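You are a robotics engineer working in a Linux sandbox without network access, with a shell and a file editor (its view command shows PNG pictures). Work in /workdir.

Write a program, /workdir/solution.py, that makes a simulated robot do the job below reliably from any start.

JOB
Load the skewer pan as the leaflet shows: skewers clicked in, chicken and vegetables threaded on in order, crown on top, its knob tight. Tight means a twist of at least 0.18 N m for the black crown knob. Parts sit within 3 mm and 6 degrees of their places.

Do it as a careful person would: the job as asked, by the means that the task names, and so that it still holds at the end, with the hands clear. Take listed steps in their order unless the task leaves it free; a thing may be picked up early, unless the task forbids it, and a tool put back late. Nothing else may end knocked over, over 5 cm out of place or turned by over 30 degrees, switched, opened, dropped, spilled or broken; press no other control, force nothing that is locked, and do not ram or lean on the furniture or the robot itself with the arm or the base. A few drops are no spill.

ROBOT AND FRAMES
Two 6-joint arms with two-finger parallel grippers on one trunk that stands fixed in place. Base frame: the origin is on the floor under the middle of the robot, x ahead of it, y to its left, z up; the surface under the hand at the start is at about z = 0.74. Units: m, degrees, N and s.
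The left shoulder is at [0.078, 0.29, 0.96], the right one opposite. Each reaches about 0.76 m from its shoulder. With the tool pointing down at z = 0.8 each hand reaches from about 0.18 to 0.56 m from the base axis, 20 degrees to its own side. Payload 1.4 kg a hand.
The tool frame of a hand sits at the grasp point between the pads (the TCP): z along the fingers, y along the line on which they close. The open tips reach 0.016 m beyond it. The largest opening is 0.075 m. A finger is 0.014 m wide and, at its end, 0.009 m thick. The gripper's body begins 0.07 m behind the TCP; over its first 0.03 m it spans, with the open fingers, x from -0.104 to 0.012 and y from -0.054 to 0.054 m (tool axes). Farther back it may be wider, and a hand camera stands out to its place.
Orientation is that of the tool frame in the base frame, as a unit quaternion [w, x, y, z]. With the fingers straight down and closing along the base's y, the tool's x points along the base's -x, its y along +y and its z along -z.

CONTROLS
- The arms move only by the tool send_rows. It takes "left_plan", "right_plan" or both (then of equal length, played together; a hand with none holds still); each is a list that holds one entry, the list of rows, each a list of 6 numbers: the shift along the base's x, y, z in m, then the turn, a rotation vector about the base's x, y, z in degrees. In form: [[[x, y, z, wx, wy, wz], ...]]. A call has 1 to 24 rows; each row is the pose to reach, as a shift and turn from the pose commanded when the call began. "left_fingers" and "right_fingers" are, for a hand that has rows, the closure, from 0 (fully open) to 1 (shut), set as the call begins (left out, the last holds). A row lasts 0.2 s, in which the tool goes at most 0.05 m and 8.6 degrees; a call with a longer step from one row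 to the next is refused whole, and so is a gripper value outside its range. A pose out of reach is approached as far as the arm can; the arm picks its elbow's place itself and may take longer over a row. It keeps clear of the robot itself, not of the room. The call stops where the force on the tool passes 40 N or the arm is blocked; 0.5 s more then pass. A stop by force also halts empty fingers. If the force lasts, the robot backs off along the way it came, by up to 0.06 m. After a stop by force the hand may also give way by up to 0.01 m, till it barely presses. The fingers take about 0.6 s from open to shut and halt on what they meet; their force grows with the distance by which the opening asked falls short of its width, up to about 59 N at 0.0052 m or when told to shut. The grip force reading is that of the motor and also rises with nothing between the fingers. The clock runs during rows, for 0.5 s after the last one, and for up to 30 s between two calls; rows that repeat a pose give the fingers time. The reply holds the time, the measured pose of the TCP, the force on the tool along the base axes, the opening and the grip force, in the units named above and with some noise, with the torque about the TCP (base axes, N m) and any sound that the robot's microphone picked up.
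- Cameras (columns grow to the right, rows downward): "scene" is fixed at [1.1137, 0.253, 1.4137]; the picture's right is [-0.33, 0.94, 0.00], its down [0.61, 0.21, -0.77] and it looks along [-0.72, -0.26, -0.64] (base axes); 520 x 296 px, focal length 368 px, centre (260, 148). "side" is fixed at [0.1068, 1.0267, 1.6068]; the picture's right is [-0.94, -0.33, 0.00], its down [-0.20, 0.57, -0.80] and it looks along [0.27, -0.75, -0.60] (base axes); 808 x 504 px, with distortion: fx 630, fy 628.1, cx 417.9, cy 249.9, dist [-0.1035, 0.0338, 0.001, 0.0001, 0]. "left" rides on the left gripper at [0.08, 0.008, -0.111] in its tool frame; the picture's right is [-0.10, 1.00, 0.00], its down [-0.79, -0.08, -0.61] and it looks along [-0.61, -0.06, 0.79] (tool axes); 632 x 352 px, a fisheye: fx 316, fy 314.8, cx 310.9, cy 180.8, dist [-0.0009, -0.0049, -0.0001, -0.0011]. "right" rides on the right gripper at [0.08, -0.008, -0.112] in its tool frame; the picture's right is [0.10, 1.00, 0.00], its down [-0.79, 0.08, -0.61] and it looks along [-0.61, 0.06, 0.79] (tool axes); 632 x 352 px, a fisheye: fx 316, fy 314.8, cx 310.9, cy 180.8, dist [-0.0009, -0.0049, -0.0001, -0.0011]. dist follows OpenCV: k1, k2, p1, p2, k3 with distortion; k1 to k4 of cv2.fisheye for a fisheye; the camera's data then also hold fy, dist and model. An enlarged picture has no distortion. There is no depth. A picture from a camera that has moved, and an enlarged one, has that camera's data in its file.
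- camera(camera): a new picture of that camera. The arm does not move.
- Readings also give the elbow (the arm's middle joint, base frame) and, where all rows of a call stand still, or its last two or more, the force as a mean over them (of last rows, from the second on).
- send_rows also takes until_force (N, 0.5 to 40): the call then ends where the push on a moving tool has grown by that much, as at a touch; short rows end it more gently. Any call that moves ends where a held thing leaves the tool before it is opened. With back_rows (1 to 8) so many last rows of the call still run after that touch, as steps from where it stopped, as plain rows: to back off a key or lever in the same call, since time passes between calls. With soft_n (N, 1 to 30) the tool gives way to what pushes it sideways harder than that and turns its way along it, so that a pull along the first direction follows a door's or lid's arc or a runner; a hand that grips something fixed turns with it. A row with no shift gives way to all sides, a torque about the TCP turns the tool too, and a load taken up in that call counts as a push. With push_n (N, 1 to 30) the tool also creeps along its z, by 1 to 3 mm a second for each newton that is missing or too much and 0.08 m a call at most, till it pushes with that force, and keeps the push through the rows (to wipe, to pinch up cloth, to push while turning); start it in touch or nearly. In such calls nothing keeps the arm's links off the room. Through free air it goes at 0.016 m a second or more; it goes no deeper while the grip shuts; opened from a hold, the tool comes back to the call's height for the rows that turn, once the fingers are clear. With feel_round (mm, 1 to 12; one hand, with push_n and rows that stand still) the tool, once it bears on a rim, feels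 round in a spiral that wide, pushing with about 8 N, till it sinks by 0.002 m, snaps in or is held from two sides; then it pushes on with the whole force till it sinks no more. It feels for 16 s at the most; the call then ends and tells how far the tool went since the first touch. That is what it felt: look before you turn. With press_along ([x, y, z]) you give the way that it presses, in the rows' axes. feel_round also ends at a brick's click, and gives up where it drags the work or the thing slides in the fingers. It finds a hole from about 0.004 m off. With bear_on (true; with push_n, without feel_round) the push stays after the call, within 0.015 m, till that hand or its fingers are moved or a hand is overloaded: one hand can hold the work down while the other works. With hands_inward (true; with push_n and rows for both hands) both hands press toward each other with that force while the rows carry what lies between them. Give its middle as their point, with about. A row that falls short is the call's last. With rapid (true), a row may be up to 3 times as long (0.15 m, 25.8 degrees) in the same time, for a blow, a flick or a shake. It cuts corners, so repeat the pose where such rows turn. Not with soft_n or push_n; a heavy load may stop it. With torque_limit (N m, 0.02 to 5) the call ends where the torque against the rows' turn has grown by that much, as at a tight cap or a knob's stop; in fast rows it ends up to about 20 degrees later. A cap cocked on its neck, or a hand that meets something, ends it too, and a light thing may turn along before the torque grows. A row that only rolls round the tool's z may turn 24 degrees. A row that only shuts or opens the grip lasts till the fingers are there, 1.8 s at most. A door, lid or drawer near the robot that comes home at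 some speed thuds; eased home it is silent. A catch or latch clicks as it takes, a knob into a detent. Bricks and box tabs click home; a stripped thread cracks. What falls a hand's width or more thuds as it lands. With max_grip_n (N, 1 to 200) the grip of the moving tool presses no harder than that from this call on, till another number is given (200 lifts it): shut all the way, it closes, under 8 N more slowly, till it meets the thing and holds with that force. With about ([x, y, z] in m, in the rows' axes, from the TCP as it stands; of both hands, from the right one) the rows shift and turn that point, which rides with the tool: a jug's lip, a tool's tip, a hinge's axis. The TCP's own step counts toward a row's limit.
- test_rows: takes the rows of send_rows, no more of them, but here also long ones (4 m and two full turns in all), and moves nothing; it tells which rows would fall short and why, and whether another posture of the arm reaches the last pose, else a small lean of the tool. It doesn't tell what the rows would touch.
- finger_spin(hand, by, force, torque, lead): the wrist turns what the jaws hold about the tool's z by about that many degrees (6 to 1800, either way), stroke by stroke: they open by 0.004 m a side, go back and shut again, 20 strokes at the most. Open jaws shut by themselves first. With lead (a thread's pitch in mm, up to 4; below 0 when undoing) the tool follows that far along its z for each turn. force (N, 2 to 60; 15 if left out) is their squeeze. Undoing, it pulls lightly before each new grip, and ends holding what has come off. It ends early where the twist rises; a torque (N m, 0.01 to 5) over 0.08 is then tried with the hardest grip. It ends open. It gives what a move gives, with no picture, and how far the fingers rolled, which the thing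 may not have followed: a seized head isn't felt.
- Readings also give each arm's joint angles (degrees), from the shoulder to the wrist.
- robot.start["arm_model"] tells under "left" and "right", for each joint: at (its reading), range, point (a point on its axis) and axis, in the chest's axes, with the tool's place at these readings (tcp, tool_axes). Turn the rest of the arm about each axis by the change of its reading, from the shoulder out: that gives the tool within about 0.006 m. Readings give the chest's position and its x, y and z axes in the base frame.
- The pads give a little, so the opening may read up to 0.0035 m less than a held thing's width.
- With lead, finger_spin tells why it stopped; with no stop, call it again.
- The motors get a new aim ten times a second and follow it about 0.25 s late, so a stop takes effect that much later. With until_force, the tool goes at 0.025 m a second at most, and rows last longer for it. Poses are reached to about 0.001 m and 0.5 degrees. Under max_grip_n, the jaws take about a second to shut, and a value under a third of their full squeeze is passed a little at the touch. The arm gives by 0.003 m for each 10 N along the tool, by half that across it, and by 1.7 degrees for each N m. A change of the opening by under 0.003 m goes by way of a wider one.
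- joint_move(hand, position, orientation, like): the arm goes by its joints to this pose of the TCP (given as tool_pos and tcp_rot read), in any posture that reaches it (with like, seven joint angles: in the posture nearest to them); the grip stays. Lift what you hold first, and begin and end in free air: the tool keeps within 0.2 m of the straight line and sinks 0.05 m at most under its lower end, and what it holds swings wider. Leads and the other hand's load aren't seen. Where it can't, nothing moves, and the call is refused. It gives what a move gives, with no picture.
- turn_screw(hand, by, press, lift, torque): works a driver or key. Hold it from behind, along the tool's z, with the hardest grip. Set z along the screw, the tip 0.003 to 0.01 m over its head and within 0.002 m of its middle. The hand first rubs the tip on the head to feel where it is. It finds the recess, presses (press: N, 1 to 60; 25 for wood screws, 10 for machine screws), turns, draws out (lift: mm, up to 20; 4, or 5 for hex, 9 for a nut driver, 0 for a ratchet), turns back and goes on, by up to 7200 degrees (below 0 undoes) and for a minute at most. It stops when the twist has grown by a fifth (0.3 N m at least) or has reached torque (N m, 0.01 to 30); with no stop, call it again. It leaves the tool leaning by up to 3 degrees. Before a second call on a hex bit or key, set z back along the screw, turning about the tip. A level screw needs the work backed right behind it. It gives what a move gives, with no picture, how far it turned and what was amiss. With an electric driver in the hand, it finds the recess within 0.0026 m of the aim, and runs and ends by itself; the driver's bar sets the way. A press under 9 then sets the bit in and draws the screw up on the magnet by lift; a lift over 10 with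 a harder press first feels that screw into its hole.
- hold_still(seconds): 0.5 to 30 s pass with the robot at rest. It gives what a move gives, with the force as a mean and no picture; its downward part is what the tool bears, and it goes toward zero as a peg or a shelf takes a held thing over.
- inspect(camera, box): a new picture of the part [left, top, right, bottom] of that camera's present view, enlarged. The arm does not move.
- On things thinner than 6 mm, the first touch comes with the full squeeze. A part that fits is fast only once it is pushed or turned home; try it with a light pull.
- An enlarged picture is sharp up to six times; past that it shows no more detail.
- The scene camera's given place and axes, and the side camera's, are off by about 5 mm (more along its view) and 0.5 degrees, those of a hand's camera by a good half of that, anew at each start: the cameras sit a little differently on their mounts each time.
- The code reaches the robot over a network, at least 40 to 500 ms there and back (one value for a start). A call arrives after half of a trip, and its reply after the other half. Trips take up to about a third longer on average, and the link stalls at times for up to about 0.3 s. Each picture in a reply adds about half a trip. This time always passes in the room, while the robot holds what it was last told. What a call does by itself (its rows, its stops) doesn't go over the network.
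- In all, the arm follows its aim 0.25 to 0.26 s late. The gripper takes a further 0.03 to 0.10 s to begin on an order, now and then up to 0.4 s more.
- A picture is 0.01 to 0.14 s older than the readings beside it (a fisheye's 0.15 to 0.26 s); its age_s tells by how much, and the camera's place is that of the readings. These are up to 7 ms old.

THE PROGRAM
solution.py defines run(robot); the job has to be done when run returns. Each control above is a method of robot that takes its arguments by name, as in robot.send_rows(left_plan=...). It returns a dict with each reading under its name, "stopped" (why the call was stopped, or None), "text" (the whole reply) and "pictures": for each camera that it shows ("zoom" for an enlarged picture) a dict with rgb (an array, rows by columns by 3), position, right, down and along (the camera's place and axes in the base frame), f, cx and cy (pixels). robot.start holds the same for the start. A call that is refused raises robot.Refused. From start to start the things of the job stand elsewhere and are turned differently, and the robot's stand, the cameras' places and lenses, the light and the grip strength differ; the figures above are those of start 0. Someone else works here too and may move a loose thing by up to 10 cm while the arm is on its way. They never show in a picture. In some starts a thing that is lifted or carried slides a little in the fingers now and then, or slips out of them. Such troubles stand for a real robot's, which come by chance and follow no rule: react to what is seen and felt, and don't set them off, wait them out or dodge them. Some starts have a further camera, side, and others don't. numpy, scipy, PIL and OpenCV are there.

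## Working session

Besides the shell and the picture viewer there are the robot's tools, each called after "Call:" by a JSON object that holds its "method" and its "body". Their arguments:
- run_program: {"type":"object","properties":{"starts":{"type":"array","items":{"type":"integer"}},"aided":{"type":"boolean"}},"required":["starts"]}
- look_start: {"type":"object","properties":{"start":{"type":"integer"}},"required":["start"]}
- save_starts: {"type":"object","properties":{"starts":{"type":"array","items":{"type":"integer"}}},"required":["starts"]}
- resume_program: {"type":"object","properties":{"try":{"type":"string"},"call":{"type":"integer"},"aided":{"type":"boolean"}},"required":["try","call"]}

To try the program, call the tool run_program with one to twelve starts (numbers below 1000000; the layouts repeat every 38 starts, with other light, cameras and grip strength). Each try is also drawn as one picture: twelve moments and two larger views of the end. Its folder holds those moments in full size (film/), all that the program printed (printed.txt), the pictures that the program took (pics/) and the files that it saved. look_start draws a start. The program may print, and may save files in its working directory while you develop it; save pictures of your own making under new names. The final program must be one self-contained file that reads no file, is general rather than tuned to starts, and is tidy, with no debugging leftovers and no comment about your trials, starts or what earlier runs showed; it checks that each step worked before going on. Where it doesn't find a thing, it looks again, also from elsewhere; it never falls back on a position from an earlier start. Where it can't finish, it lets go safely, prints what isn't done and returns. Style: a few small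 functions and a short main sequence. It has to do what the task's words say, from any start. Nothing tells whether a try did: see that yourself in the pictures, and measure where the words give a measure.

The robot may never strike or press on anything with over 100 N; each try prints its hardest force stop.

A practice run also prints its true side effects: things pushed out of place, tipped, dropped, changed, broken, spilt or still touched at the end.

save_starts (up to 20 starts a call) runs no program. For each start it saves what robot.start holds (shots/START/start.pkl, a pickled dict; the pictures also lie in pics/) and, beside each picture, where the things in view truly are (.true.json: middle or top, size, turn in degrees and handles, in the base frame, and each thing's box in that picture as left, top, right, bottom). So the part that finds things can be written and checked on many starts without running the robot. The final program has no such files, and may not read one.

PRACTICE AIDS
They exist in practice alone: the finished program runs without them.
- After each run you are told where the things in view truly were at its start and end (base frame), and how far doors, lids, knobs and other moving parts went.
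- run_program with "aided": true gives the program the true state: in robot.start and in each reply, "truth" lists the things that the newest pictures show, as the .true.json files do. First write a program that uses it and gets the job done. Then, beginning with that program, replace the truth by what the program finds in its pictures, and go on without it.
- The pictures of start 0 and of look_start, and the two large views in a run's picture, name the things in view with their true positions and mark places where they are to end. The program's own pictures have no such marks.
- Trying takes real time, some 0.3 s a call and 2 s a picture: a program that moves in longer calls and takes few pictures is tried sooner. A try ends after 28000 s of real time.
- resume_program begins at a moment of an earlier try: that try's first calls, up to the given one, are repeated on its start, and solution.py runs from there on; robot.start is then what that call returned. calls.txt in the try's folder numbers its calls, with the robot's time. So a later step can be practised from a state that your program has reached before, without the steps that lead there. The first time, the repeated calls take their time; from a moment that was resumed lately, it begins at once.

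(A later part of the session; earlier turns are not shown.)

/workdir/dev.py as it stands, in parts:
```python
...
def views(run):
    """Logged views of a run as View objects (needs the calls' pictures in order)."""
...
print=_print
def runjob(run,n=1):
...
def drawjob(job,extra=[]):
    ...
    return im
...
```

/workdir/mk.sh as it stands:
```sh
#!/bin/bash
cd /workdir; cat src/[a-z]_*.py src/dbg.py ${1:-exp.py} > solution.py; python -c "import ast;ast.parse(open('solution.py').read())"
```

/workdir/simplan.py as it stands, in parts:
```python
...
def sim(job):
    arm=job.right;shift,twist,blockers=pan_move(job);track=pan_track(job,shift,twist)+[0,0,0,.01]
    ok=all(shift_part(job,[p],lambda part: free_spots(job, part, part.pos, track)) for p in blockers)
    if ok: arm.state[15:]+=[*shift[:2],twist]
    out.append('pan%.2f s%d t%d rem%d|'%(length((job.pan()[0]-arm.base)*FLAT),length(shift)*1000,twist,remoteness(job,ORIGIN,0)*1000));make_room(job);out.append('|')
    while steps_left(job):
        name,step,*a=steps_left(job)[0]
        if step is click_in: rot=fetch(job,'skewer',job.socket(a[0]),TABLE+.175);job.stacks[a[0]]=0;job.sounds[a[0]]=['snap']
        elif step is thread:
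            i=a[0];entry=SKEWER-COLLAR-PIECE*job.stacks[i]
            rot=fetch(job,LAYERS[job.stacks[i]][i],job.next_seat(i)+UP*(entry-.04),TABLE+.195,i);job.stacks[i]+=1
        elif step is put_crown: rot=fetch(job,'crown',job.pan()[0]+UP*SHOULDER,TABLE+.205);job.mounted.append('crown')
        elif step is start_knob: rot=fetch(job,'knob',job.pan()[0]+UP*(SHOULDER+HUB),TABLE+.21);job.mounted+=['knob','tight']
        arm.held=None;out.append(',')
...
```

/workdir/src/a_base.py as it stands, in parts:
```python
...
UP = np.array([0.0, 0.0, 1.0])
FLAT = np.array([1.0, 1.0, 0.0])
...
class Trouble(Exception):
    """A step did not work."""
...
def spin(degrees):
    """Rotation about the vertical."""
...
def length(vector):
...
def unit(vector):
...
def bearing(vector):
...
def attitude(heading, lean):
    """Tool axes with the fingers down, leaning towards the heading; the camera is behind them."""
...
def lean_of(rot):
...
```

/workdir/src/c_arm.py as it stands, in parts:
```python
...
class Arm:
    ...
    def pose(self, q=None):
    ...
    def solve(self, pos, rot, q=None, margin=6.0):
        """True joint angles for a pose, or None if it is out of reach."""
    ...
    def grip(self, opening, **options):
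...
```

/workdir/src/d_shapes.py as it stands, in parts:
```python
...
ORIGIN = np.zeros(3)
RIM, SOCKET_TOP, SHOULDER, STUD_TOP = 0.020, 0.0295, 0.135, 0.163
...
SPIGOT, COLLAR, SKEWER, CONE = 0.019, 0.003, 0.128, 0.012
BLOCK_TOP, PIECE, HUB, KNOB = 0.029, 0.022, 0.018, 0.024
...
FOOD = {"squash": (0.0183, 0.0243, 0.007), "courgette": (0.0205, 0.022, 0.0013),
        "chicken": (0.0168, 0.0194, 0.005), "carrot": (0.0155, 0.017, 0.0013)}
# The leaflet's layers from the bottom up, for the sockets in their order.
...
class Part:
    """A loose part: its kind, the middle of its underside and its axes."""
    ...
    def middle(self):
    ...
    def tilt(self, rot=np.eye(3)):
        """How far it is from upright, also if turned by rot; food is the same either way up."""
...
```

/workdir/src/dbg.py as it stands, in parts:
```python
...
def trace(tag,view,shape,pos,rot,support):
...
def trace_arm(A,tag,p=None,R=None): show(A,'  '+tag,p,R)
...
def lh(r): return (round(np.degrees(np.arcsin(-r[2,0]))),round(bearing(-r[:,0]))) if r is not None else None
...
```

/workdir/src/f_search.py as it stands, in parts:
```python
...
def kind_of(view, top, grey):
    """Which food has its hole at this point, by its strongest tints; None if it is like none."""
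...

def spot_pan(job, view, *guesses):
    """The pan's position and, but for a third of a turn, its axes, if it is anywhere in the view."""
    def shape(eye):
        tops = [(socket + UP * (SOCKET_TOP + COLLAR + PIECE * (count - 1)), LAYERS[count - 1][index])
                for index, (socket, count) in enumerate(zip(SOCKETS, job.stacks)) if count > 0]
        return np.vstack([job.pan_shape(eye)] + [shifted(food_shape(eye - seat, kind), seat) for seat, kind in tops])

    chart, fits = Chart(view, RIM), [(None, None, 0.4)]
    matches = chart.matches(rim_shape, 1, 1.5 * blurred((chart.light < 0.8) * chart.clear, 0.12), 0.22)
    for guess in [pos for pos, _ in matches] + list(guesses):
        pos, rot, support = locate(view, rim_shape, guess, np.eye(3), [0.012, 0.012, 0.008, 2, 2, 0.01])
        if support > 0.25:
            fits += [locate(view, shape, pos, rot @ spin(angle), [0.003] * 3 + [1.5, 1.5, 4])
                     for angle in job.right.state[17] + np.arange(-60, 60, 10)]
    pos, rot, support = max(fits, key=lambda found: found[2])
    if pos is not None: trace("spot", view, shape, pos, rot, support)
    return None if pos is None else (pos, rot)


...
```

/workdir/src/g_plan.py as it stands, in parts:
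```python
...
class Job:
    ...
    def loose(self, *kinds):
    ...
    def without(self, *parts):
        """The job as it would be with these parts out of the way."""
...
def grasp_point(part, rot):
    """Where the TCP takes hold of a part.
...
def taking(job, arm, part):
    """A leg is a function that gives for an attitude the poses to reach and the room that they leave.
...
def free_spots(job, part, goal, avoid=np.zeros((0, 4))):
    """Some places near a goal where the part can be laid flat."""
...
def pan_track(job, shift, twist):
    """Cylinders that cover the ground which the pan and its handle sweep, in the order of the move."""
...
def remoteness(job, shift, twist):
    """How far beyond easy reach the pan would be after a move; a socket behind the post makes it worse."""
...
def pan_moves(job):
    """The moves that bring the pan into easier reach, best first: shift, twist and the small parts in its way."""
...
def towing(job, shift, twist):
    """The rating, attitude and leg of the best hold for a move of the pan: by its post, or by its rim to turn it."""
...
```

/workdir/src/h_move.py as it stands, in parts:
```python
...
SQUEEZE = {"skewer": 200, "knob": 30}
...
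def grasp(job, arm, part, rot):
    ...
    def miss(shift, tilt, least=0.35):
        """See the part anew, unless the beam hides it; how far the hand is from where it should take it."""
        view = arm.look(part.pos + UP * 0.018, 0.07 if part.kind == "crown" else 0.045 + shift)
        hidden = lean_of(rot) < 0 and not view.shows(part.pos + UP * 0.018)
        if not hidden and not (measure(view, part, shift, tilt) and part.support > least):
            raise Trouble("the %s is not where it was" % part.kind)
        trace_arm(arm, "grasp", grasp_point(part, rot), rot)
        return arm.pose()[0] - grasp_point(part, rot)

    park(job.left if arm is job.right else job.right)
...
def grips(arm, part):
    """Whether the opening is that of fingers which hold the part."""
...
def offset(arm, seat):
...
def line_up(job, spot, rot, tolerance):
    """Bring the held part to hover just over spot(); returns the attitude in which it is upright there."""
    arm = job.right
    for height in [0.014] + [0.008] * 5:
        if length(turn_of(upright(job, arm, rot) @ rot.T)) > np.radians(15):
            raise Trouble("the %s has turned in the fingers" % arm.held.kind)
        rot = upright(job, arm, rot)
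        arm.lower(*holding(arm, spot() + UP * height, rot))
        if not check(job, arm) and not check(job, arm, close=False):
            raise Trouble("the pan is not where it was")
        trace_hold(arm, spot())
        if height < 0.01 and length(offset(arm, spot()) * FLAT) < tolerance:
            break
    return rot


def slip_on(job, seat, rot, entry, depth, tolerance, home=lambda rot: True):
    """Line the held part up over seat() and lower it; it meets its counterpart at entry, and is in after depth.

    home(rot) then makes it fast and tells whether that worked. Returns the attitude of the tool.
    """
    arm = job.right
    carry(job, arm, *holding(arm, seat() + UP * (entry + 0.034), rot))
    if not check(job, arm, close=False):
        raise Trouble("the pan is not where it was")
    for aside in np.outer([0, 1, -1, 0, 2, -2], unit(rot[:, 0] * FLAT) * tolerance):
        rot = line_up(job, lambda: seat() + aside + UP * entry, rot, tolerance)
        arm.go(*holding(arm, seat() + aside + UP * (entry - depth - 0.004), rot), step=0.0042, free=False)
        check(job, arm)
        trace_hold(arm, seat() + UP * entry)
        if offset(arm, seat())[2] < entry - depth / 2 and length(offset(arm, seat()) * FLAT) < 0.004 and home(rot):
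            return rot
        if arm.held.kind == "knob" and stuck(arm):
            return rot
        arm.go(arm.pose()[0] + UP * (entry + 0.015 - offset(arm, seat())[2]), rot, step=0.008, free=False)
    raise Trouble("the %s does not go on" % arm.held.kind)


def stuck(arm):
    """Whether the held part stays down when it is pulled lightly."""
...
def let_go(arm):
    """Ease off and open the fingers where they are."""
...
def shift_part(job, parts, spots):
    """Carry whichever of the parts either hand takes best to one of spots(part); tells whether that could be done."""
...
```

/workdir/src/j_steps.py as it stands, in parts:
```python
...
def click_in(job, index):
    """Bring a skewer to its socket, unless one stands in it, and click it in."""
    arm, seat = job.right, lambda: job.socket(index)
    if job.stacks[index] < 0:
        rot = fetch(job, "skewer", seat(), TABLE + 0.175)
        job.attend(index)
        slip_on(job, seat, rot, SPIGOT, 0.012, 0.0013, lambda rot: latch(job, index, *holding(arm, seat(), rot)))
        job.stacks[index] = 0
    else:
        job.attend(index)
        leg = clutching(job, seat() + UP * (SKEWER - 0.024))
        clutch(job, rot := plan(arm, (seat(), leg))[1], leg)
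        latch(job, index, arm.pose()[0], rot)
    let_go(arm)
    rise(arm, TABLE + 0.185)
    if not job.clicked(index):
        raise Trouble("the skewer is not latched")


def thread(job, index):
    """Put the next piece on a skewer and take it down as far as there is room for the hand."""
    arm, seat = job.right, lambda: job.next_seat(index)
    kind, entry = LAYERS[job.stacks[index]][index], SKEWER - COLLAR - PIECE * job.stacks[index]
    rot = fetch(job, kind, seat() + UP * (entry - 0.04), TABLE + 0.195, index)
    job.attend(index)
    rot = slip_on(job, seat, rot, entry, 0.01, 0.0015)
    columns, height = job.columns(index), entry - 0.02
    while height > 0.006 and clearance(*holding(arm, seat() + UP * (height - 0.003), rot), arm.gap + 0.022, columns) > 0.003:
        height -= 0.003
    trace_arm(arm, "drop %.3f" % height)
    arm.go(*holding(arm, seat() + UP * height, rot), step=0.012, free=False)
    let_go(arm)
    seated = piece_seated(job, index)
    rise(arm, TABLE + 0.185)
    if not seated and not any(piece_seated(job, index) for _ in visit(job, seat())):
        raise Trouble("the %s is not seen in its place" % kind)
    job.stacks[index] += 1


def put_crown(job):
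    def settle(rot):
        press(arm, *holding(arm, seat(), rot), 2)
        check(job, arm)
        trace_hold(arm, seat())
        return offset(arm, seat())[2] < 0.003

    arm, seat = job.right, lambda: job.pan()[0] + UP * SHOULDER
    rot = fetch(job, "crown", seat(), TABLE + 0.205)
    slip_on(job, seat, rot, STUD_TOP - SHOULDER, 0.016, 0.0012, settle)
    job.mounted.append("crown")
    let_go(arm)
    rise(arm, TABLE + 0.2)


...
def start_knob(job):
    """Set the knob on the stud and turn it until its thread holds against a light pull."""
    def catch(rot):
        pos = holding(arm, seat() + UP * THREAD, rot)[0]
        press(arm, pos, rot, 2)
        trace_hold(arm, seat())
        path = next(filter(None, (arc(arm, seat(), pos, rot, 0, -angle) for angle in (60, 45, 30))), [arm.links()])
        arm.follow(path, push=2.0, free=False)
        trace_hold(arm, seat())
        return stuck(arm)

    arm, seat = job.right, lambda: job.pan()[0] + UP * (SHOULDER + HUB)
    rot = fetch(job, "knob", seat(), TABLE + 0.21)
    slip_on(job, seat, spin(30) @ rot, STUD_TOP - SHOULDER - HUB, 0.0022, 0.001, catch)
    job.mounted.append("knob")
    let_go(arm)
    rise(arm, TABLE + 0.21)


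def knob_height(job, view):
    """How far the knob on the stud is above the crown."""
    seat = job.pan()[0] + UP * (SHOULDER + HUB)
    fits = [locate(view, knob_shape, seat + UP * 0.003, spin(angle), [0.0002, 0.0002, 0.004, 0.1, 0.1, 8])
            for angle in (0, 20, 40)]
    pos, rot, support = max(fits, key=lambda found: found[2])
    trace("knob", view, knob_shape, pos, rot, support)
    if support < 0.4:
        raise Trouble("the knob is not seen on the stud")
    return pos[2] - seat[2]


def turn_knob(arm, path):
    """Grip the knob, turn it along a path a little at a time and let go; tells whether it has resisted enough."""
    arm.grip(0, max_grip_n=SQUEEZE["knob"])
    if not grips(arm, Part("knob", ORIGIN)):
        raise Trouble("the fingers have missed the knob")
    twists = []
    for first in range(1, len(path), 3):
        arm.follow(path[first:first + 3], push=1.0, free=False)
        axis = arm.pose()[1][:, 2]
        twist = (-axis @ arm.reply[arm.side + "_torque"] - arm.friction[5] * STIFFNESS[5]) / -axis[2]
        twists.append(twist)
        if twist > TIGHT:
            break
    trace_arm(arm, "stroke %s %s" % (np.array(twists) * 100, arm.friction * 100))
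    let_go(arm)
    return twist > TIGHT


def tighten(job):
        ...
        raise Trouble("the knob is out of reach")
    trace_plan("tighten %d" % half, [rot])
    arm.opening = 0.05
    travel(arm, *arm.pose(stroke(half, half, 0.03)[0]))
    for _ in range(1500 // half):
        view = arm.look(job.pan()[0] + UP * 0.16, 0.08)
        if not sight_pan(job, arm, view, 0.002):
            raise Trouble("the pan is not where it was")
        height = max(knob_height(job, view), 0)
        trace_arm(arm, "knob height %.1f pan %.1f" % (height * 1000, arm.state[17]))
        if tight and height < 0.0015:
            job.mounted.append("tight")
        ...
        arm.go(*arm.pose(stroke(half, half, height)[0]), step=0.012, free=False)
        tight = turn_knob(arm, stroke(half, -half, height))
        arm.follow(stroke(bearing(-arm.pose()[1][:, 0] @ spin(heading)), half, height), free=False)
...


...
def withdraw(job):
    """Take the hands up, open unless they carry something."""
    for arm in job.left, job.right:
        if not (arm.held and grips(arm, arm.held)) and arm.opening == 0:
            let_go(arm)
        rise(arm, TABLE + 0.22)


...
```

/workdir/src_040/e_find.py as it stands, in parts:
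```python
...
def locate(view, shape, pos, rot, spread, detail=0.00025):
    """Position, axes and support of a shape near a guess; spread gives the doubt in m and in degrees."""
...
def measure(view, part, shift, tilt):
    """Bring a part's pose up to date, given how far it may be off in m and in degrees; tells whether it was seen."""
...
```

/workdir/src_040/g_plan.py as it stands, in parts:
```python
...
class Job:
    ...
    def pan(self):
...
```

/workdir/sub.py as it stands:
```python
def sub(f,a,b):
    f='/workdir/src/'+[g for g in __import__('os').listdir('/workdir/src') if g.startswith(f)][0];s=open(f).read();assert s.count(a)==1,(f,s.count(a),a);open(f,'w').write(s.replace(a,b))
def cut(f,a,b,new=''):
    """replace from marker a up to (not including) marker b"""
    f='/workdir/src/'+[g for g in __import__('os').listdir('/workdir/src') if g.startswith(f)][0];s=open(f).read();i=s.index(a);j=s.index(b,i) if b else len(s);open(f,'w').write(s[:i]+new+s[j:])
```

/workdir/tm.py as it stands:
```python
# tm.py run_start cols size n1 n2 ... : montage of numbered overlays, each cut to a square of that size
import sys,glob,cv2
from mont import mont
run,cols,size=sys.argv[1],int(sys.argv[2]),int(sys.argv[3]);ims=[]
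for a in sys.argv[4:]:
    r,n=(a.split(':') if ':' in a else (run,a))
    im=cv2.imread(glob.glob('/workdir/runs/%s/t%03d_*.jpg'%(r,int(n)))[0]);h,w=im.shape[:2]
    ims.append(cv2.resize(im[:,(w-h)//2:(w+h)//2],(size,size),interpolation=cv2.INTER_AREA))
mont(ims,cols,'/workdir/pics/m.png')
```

```bash
cd /workdir; cat > ed.py <<'EOF'
from sub import *
sub('h_','UP * (entry - depth - 0.004), rot), step','UP * (entry - 1.5 * depth - 0.007), rot), step')
sub('h_','[2] < entry - depth / 2 and','[2] < entry - depth and')
sub('j_','rot, SPIGOT, 0.012, 0.0013','rot, SPIGOT, 0.006, 0.0013')
sub('j_','rot, entry, 0.01, 0.0015)','rot, entry, 0.005, 0.0015)')
sub('j_','STUD_TOP - SHOULDER, 0.016, 0.0012','STUD_TOP - SHOULDER, 0.008, 0.0012')
sub('j_','HUB, 0.0022, 0.001, catch)','HUB, 0.0011, 0.001, catch)')
cut('j_','def knob_height','    twists = []','''def knob_height(job, view):
    """How far the knob on the stud is above the crown; None if it is not seen there."""
    seat = job.pan()[0] + UP * (SHOULDER + HUB)
    fits = [locate(view, knob_shape, seat + UP * 0.003, spin(angle), [0.0002, 0.0002, 0.004, 0.1, 0.1, 8])
            for angle in (0, 20, 40)]
    pos, rot, support = max(fits, key=lambda found: found[2])
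    trace("knob", view, knob_shape, pos, rot, support)
    return max(pos[2] - seat[2], 0) if support > 0.35 else None


def turn_knob(arm, path):
    """Turn the knob along a path a little at a time and let go; tells whether it has resisted enough."""
''')
sub('j_','''        height = max(knob_height(job, view), 0)
''','''        height = height if (seen := knob_height(job, view)) is None else seen
''')
sub('j_','''        tight = turn_knob(''','''        arm.grip(0, max_grip_n=SQUEEZE["knob"])
        if not grips(arm, Part("knob", ORIGIN)):
            job.mounted = ["crown"] if seen is None else job.mounted
            raise Trouble("the fingers have missed the knob")
        tight = turn_knob(''')
sub('j_','''    for arm in job.left, job.right:
        if not (arm.held and grips(arm, arm.held)) and arm.opening == 0:
''','''    arm = job.right
    if arm.held and arm.held.kind == "knob" and length(offset(arm, job.pan()[0] + UP * STUD_TOP)) < 0.01 and stuck(arm):
        job.mounted.append("knob")
        let_go(arm)
    for arm in job.left, job.right:
        if not (arm.held and grips(arm, arm.held)) and arm.opening == 0:
''')
sub('j_','"""Take the hands up, open unless they carry something."""','"""Take the hands up, open unless they carry something; a knob that its thread holds is left on the stud."""')
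# colour check at the grasp
sub('h_','''        trace_arm(arm, "grasp", grasp_point(part, rot), rot)
        return arm.pose()[0] - grasp_point(part, rot)
''','''        trace_arm(arm, "grasp", grasp_point(part, rot), rot)
        return arm.pose()[0] - grasp_point(part, rot)
''')
EOF
python ed.py; cat st2.py | head -30; python st2.py 040 | tail -40
```

```text
import re,glob,sys,numpy as np
np.set_printoptions(precision=1,suppress=True,linewidth=200)
def vec(s): return np.array([float(x) for x in re.findall(r'-?\d+\.\d+',s)])
R=[]
for f in sorted(glob.glob('runs/%s_start*/log.txt'%sys.argv[1])):
    kind=None;holds=[];lean=head=0
    for l in open(f):
        if l.startswith('STEP'): kind=l.split()[1]
        m=re.match(r'plan deliver \[\((-?\d+), (-?\d+)',l)
        if m: lean,head=int(m.group(1)),int(m.group(2));holds=[]
        if l.startswith('  hold'): holds.append(vec(re.search(r'off \[(.*?)\]',l).group(1)))
        if l.startswith('  seated True') and holds and holds[-1][2]<-12:
            h=np.radians(head);a=np.array([[np.cos(h),np.sin(h)],[-np.sin(h),np.cos(h)]])
            R.append((kind,lean,*(a@holds[-1][:2]),*(a@holds[-2][:2]),holds[-1][2],len(holds)));holds=[]
for k in ('courgette','squash','chicken','carrot'):
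    for lo,hi in ((-30,12),(12,22),(22,32),(32,60)):
        v=np.array([r[2:] for r in R if r[0]==k and lo<r[1]<=hi])
        if len(v): print(k,(lo,hi),len(v),'along',np.sort(v[:,0]),'across sd %.1f'%v[:,1].std(),'holds',v[:,5].astype(int))
courgette (-30, 12) 5 along [-1.4 -0.2 -0.1  0.1  1. ] across sd 0.5 holds [5 4 3 4 3]
courgette (12, 22) 10 along [-1.  -0.9 -0.7 -0.4 -0.4 -0.3 -0.1 -0.1 -0.   0.4] across sd 0.3 holds [3 3 5 3 4 6 3 3 3 4]
courgette (22, 32) 16 along [-1.5 -1.4 -1.  -0.9 -0.8 -0.7 -0.6 -0.6 -0.5 -0.4 -0.4 -0.   0.   0.1  0.2  0.4] across sd 0.5 holds [4 3 3 3 4 3 3 4 3 4 3 3 3 3 4 4]
courgette (32, 60) 2 along [-0.7  0. ] across sd 0.8 holds [3 3]
squash (-30, 12) 5 along [-0.7 -0.5 -0.5  0.1  0.1] across sd 0.3 holds [3 3 3 4 3]
squash (12, 22) 8 along [-1.  -0.9 -0.8 -0.6 -0.4  0.3  0.3  0.4] across sd 0.3 holds [3 3 3 3 3 3 3 3]
squash (22, 32) 15 along [-1.4 -1.2 -1.2 -1.2 -0.8 -0.8 -0.7 -0.5 -0.4 -0.3 -0.3 -0.2 -0.   0.1  0.4] across sd 0.4 holds [4 3 3 3 4 3 3 3 4 4 3 4 4 3 3]
squash (32, 60) 1 along [-0.3] across sd 0.0 holds [3]
chicken (-30, 12) 6 along [-2.5 -2.1 -1.6 -1.5 -1.1  0.5] across sd 0.2 holds [3 3 3 3 3 3]
chicken (12, 22) 10 along [-3.  -2.8 -2.6 -2.6 -2.5 -1.9 -1.8 -1.3 -0.3  0. ] across sd 0.5 holds [4 3 3 3 5 6 3 3 3 3]
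chicken (22, 32) 14 along [-3.4 -3.2 -3.1 -2.9 -2.2 -2.1 -2.1 -1.9 -1.8 -1.1 -1.1 -1.  -1.   0.9] across sd 0.6 holds [ 3  3  4  3 12  4  4  3  8  3  7  3  3  3]
chicken (32, 60) 1 along [-0.2] across sd 0.0 holds [3]
carrot (-30, 12) 5 along [-1.  -0.9 -0.4 -0.1  0.8] across sd 0.2 holds [3 4 3 3 4]
carrot (12, 22) 9 along [-0.9 -0.6 -0.5 -0.4 -0.2 -0.   0.   0.2  0.3] across sd 0.2 holds [4 4 3 4 3 3 5 3 3]
carrot (22, 32) 14 along [-1.2 -1.2 -1.  -0.8 -0.7 -0.7 -0.6 -0.5 -0.5 -0.4 -0.4 -0.3 -0.1  0.1] across sd 0.6 holds [5 3 4 3 3 3 3 4 3 5 3 5 3 3]
carrot (32, 60) 3 along [-1.  -0.2  0.7] across sd 0.1 holds [3 3 3]
```

```bash
cd /workdir; for s in 31 27 33; do awk '/STEP chicken/{f=1} /STEP (cour|squa|carr|crown)/{f=0} f&&/plan deliver/{g=1} /seated/{g=0} g&&f' runs/040_start$s/log.txt | head -24 | cut -c1-140; echo; done
```

```text
plan deliver [(21, 15)]
  [194] chicken 0.80 [ 480.9 -168.2  934.2] [ -0.2  -0.4 -44.8]
  [195] face 0.86 [ 480.8 -167.9  933.8] [ -1.1   0.4 -44.8]
  [196] pan 0.71 [ 539.2 -179.9  740.7] [  0.1  -0.1 -42.0]
  [197] chicken 0.83 [ 478.3 -166.5  911.3] [  0.2   0.3 -44.8]
  [198] face 1.00 [ 478.3 -166.4  911.2] [  1.0  -0.6 -44.8]
  [199] pan 0.77 [ 538.7 -180.3  740.3] [ -0.0  -0.1 -41.7]
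  hold t 587.9 off [ 0.5  1.2 13.6] tilt [-0.8 -0.8] in hand [ 2.2  1.4 17.4] F [1.5, -0.4, 4.2] gap 0.0373
  [200] chicken 0.77 [ 478.4 -166.8  904.8] [  0.2   0.4 -44.7]
  [201] face 1.00 [ 478.4 -166.9  904.6] [  0.5   0.1 -44.7]
  [202] pan 0.90 [ 537.8 -179.3  740.2] [  0.0   0.0 -41.6]
  hold t 591.4 off [1.4 0.1 6.9] tilt [-0.1 -0.5] in hand [ 1.9  1.5 17.7] F [1.2, -1.2, 3.7] gap 0.0373
  [203] chicken 0.89 [ 475.5 -168.3  882.5] [  0.2   1.0 -44.7]
  [204] face 1.00 [ 475.6 -168.3  882.4] [  0.4   0.5 -44.7]
  [205] pan 0.89 [ 539.0 -179.8  740.5] [  0.0  -0.1 -41.6]
  hold t 594.9 off [ -2.4  -0.9 -15.4] tilt [ 0.4 -0.5] in hand [ 1.6  1.5 18.1] F [0.2, -1.0, 3.8] gap 0.0373
  drop 0.054 t 594.9 p [ 470.8 -170.9  899.6] F [0.2, -1.0, 3.8] gap 0.0373 []
  [206] chicken 0.68 [ 477.4 -167.8  772.6] [0.5 0.4 0.0]
  [207] face 0.67 [ 477.7 -167.9  772.9] [0.6 0.3 0.0]
plan deliver [(20, -30)]
  [247] chicken 0.83 [ 557.7 -241.8  927.0] [  -1.5   -0.8 -121.0]
  [248] face 0.91 [ 557.8 -241.3  926.5] [  -3.1   -0.1 -121.0]
  [249] pan 0.59 [ 538.3 -177.8  740.5] [  0.0  -0.0 -41.5]
  [250] chicken 0.82 [ 558.9 -240.2  909.8] [  -0.3   -0.6 -120.8]

plan deliver [(9, -45)]
  [166] chicken 0.57 [ 455.5 -142.3  931.1] [  -0.2   -0.7 -104.5]
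  [167] face 0.75 [ 455.5 -142.4  931.0] [  -0.1    1.0 -104.5]
  [168] pan 0.75 [ 497.8 -186.4  739.8] [ -0.1   0.1 -76.1]
  [169] chicken 0.59 [ 456.0 -141.1  910.4] [  -0.0   -1.1 -104.3]
  [170] face 0.99 [ 456.4 -141.2  911.0] [  -0.6   -0.9 -104.3]
  [171] pan 0.70 [ 498.5 -187.9  740.1] [  0.0  -0.0 -76.3]
  hold t 505.3 off [ 0.8  1.8 13.4] tilt [-0.1  0.9] in hand [ 1.3 -0.1 18.5] F [12.2, 4.6, 2.7] gap 0.0387
  [172] chicken 0.61 [ 453.8 -142.4  905.5] [  -0.2   -1.1 -104.2]
  [173] face 0.99 [ 454.2 -142.3  905.9] [  -0.4   -0.8 -104.2]
  [174] pan 0.73 [ 498.1 -187.4  739.7] [ -0.0   0.0 -76.2]
  hold t 509.1 off [-1.1  0.3  8.7] tilt [-0.1  0.8] in hand [ 1.5 -0.2 18.2] F [9.0, 3.4, 0.7] gap 0.0387
  [175] chicken 0.64 [ 456.1 -142.3  883.7] [   0.7   -0.7 -104.1]
  [176] face 0.99 [ 456.3 -142.3  884.2] [   0.6   -0.4 -104.1]
  [177] pan 0.75 [ 499.1 -186.6  740.6] [  0.1  -0.1 -76.3]
  hold t 512.7 off [  0.4  -0.3 -14.0] tilt [-0.6 -0.0] in hand [ 1.7 -0.2 18.0] F [-0.5, 0.4, 2.7] gap 0.0387
  drop 0.045 t 512.7 p [ 455.3 -141.9  901.6] F [-0.5, 0.4, 2.7] gap 0.0387 []
  [178] chicken 0.65 [ 455.6 -142.4  772.3] [ 0.0 -0.2  0.0]
  [179] face 0.64 [ 456.0 -142.2  772.5] [-0.4  0.3  0.0]
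plan deliver [(21, 45)]
  [334] chicken 0.84 [ 484.4 -250.0  932.4] [  0.2   0.6 -44.9]
  [335] face 0.71 [ 484.5 -250.2  932.2] [ -0.6   0.8 -44.9]
  [336] pan 0.62 [ 499.4 -184.9  740.2] [  0.1  -0.2 -75.8]
  [337] chicken 0.83 [ 481.7 -243.1  911.3] [  0.3   0.2 -44.4]

plan deliver [(30, 90)]
  [185] chicken 0.90 [399.6  60.3 929.8] [ -0.1   0.3 -15.2]
  [186] face 0.68 [399.5  60.2 929.8] [ -0.0   0.3 -15.2]
  [187] pan 0.63 [427.5   6.6 740.2] [  0.1   0.0 -92.0]
  [188] chicken 0.89 [399.2  61.2 913.0] [ -0.0   0.2 -15.4]
  [189] face 0.87 [399.3  61.2 913.0] [  0.2   0.4 -15.4]
  [190] pan 0.92 [427.5   6.5 740.4] [  0.1   0.0 -92.0]
  hold t 546.2 off [ 1.1  0.0 15.1] tilt [ 0.4 -0.2] in hand [ 4.1 -0.0 15.6] F [11.0, 7.5, 1.7] gap 0.0389
  [191] chicken 0.89 [396.8  60.5 906.0] [ -0.3   0.0 -15.2]
  [192] face 0.88 [396.9  60.5 906.1] [ -0.1   0.2 -15.2]
  [193] pan 0.94 [427.4   6.1 739.9] [ -0.0   0.0 -91.8]
  hold t 550.0 off [-1.3 -0.4  8.7] tilt [0.2 0.0] in hand [ 4.0  0.0 15.6] F [8.9, 7.1, 1.9] gap 0.0389
  [194] chicken 0.91 [397.3  60.3 883.9] [ -0.7  -0.4 -15.4]
  [195] face 0.86 [397.4  60.3 883.9] [ -0.5   0.0 -15.4]
  [196] pan 0.67 [426.8   6.7 739.4] [ -0.1   0.0 -91.7]
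  hold t 553.4 off [ -0.1  -1.1 -13.0] tilt [0.0 0.4] in hand [ 4.0  0.0 15.7] F [0.4, 0.1, 3.6] gap 0.0389
  drop 0.048 t 553.4 p [398.0  56.0 900.2] F [0.4, 0.1, 3.6] gap 0.0389 []
  [197] chicken 0.73 [398.8  62.9 774.1] [-0.2  0.3  0.0]
  [198] face 0.64 [398.5  62.9 774.3] [0.7 0.0 0.0]
plan deliver [(30, 30)]
  [317] chicken 0.95 [396.0 -46.1 925.2] [ -0.6   0.4 -44.9]
  [318] face 0.71 [395.9 -45.9 925.0] [ -1.0   0.8 -44.9]
  [319] pan 0.81 [426.7   6.0 739.4] [ -0.1   0.0 -92.0]
  [320] chicken 0.88 [394.9 -46.5 911.4] [  0.0   0.4 -45.0]
```

```bash
cd /workdir; python tm.py 040_start31 3 500 200 201 203 250 040_start27:172 040_start33:191
```

```text
(no output)
```

View /workdir/pics/m.png

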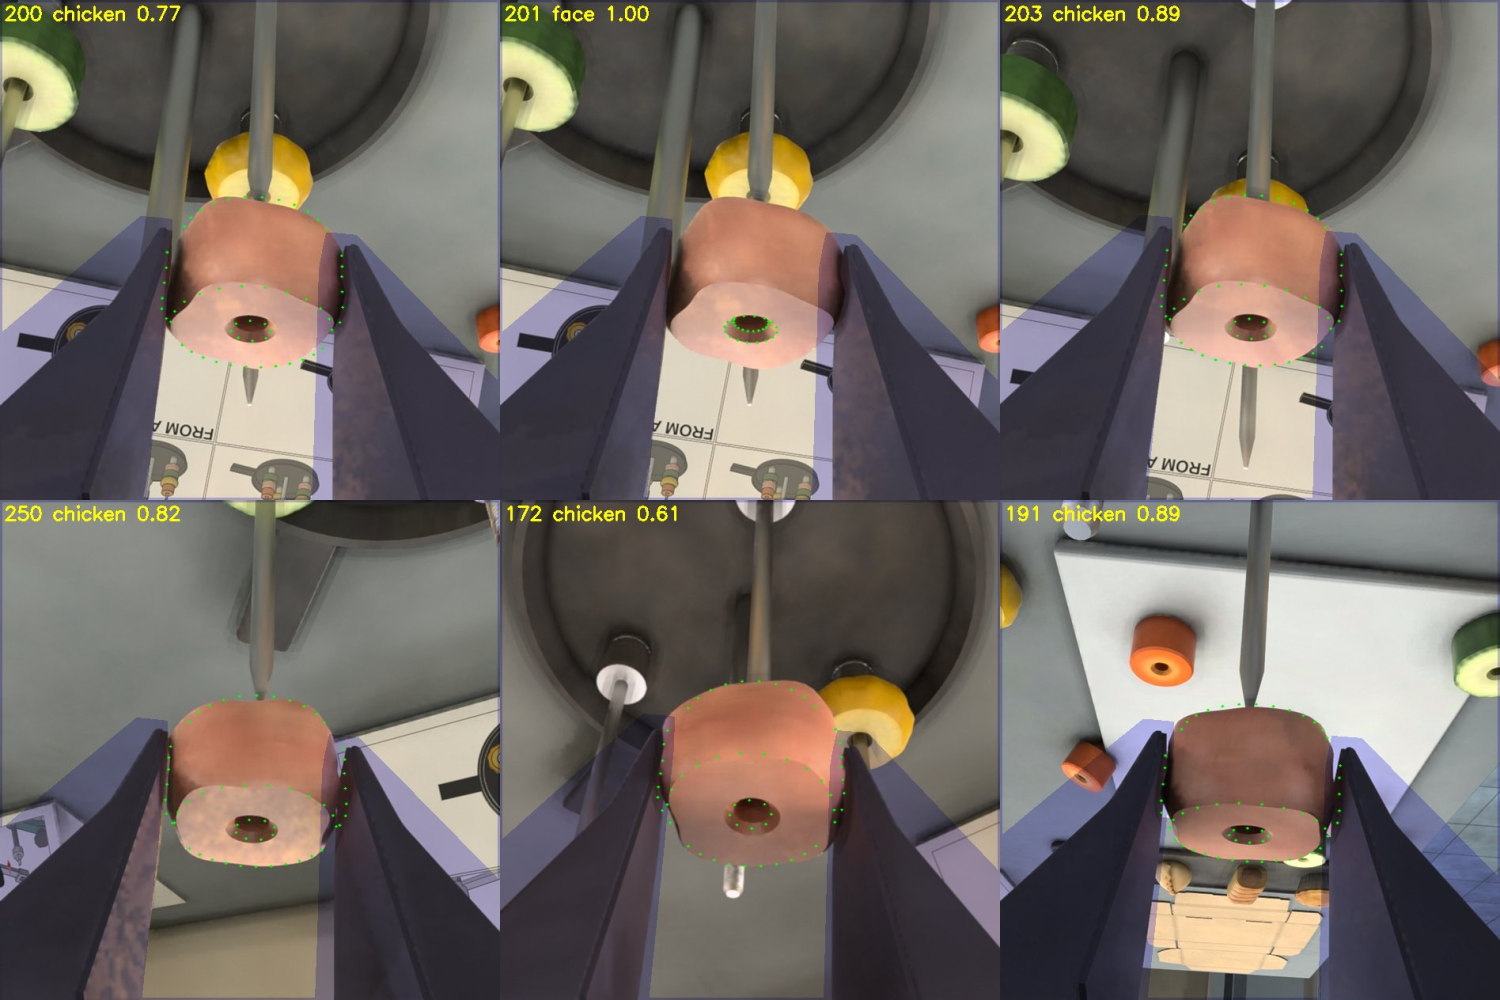

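```bash
cd /workdir; cat > t_ch.py <<'EOF'
from dev import *
import re
for run in '040_start31','040_start27','040_start33','040_start28','040_start18':
    V=views(run);L=open(f'runs/{run}/log.txt').read().split('\n')
    def vec(s): return np.array([float(x) for x in re.findall(r'-?\d+\.\d+',s)])
    for k,l in enumerate(L):
        if l.startswith('  drop') and 'chicken' in L[k-4]:
            p=vec(L[k-3].split(']',1)[1])[1:4]/1000;off=vec(re.search(r'off \[(.*?)\]',L[k-1]).group(1));tool=vec(re.search(r' p \[(.*?)\]',l).group(1))/1000
            v=min((v for v in V if v.log['zoom'] and v.log['gap']<.041),key=lambda v:length(v.log['tool'][0]-tool))
            h=unit(-v.log['tool'][1][:,0]*FLAT);out=[]
            for model in (0.0168, 0.0194, 0.005),(0.0175,0.020,0.005),(0.018,0.0204,0.005):
                FOOD['chicken']=model;part=Part('chicken',p)
                for n in range(4): measure(v,part,.0015,2)
                out.append('%.1f(%.2f)'%(((part.pos-p)*1000+off)@h,part.support))
            print(run,lh(v.log['tool'][1]),'%.1f'%(off@h),out)
EOF
python t_ch.py
```

```text
040_start31 (20, 15) -2.6 ['-1.1(0.94)', '-0.7(0.87)', '-0.5(0.81)']
040_start31 (24, -30) -1.8 ['-0.3(0.99)', '0.2(0.93)', '0.3(0.90)']
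040_start31 (24, 16) -3.4 ['-2.7(0.95)', '-1.8(0.90)', '-1.4(0.85)']
040_start27 (10, -45) 0.5 ['-0.2(0.77)', '0.3(0.79)', '0.4(0.78)']
040_start27 (20, 45) -3.0 ['-2.2(0.93)', '-1.9(0.89)', '-1.3(0.86)']
040_start27 (26, -15) -0.6 ['-0.0(0.95)', '0.7(0.91)', '1.0(0.90)']
040_start33 (29, 90) -1.1 ['-1.0(0.89)', '-0.4(0.89)', '0.3(0.88)']
040_start33 (30, 30) -2.1 ['-1.5(0.93)', '-0.7(0.88)', '-0.2(0.86)']
040_start33 (30, 30) 0.9 ['0.8(0.93)', '1.6(0.94)', '2.0(0.92)']
040_start28 (20, -15) -2.5 ['-1.3(0.91)', '-0.9(0.85)', '-1.2(0.77)']
040_start28 (15, 45) -2.8 ['-2.4(0.88)', '-1.9(0.87)', '-1.5(0.87)']
040_start28 (30, 30) -1.0 ['-1.1(0.92)', '-0.2(0.91)', '0.5(0.89)']
040_start18 (16, 60) -2.6 ['-2.1(0.92)', '-1.4(0.91)', '-0.9(0.86)']
040_start18 (11, 30) -1.1 ['-1.0(0.88)', '-0.2(0.82)', '0.2(0.77)']
040_start18 (25, 15) -2.1 ['-1.2(0.91)', '-0.7(0.90)', '-0.5(0.86)']
```

```bash
cd /workdir; cat > ed.py <<'EOF'
from sub import *
sub('d_','"chicken": (0.0168, 0.0194, 0.005)','"chicken": (0.0177, 0.0201, 0.005)')
sub('h_','''        trace_arm(arm, "grasp", grasp_point(part, rot), rot)
''','''        if part.kind in FOOD and shift > 0.005 and -1 < lean_of(rot) < 32 and not looks_like(view, part, arm.grey):
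            raise Trouble("the %s is something else" % part.kind)
        trace_arm(arm, "grasp", grasp_point(part, rot), rot)
''')
sub('f_','''def spot_pan(''','''def looks_like(view, part, grey):
    return kind_of(view, part.middle() + UP * PIECE / 2, grey) == part.kind


def spot_pan(''')
EOF
python ed.py; ./mk.sh; python - <<'EOF'
s=open('/workdir/simplan.py').read()
a=s.index("    arm=job.right;shift");b=s.index("    out.append('pan%.2f")
s=s[:a]+'''    arm=job.right;done=[ORIGIN,0]
    for _ in range(3):
        for shift,twist,blockers in pan_moves(job):
            track=pan_track(job,shift,twist)+[0,0,0,.01]
            if towing(job.without(*blockers), shift, twist)[0] > 0.003 and all(shift_part(job,[p],lambda part: free_spots(job, part, part.pos, track)) for p in blockers): break
        else: break
        arm.state[15:]+=[*shift[:2],twist];out.append('(s%d t%d)'%(length(shift)*1000,twist))
    shift,twist=done
'''+s[b:]
s=s.replace("'pan%.2f s%d t%d rem%d|'%(length((job.pan()[0]-arm.base)*FLAT),length(shift)*1000,twist,","'pan%.2f rem%d|'%(length((job.pan()[0]-arm.base)*FLAT),")
open('/workdir/simplan.py','w').write(s)
EOF
(python simplan.py 040_start17 040_start20 040_start24 040_start25 > o1.txt 2>&1 &  python simplan.py 033_start21 040_start32 040_start31 033_start2 033_start23 033_start15 > o2.txt 2>&1; wait); cat o1.txt o2.txt
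```

```text
Still running in the background as job /tmp/bash_jobs.1000/cb901cfd5af1 (pid 10026).
```

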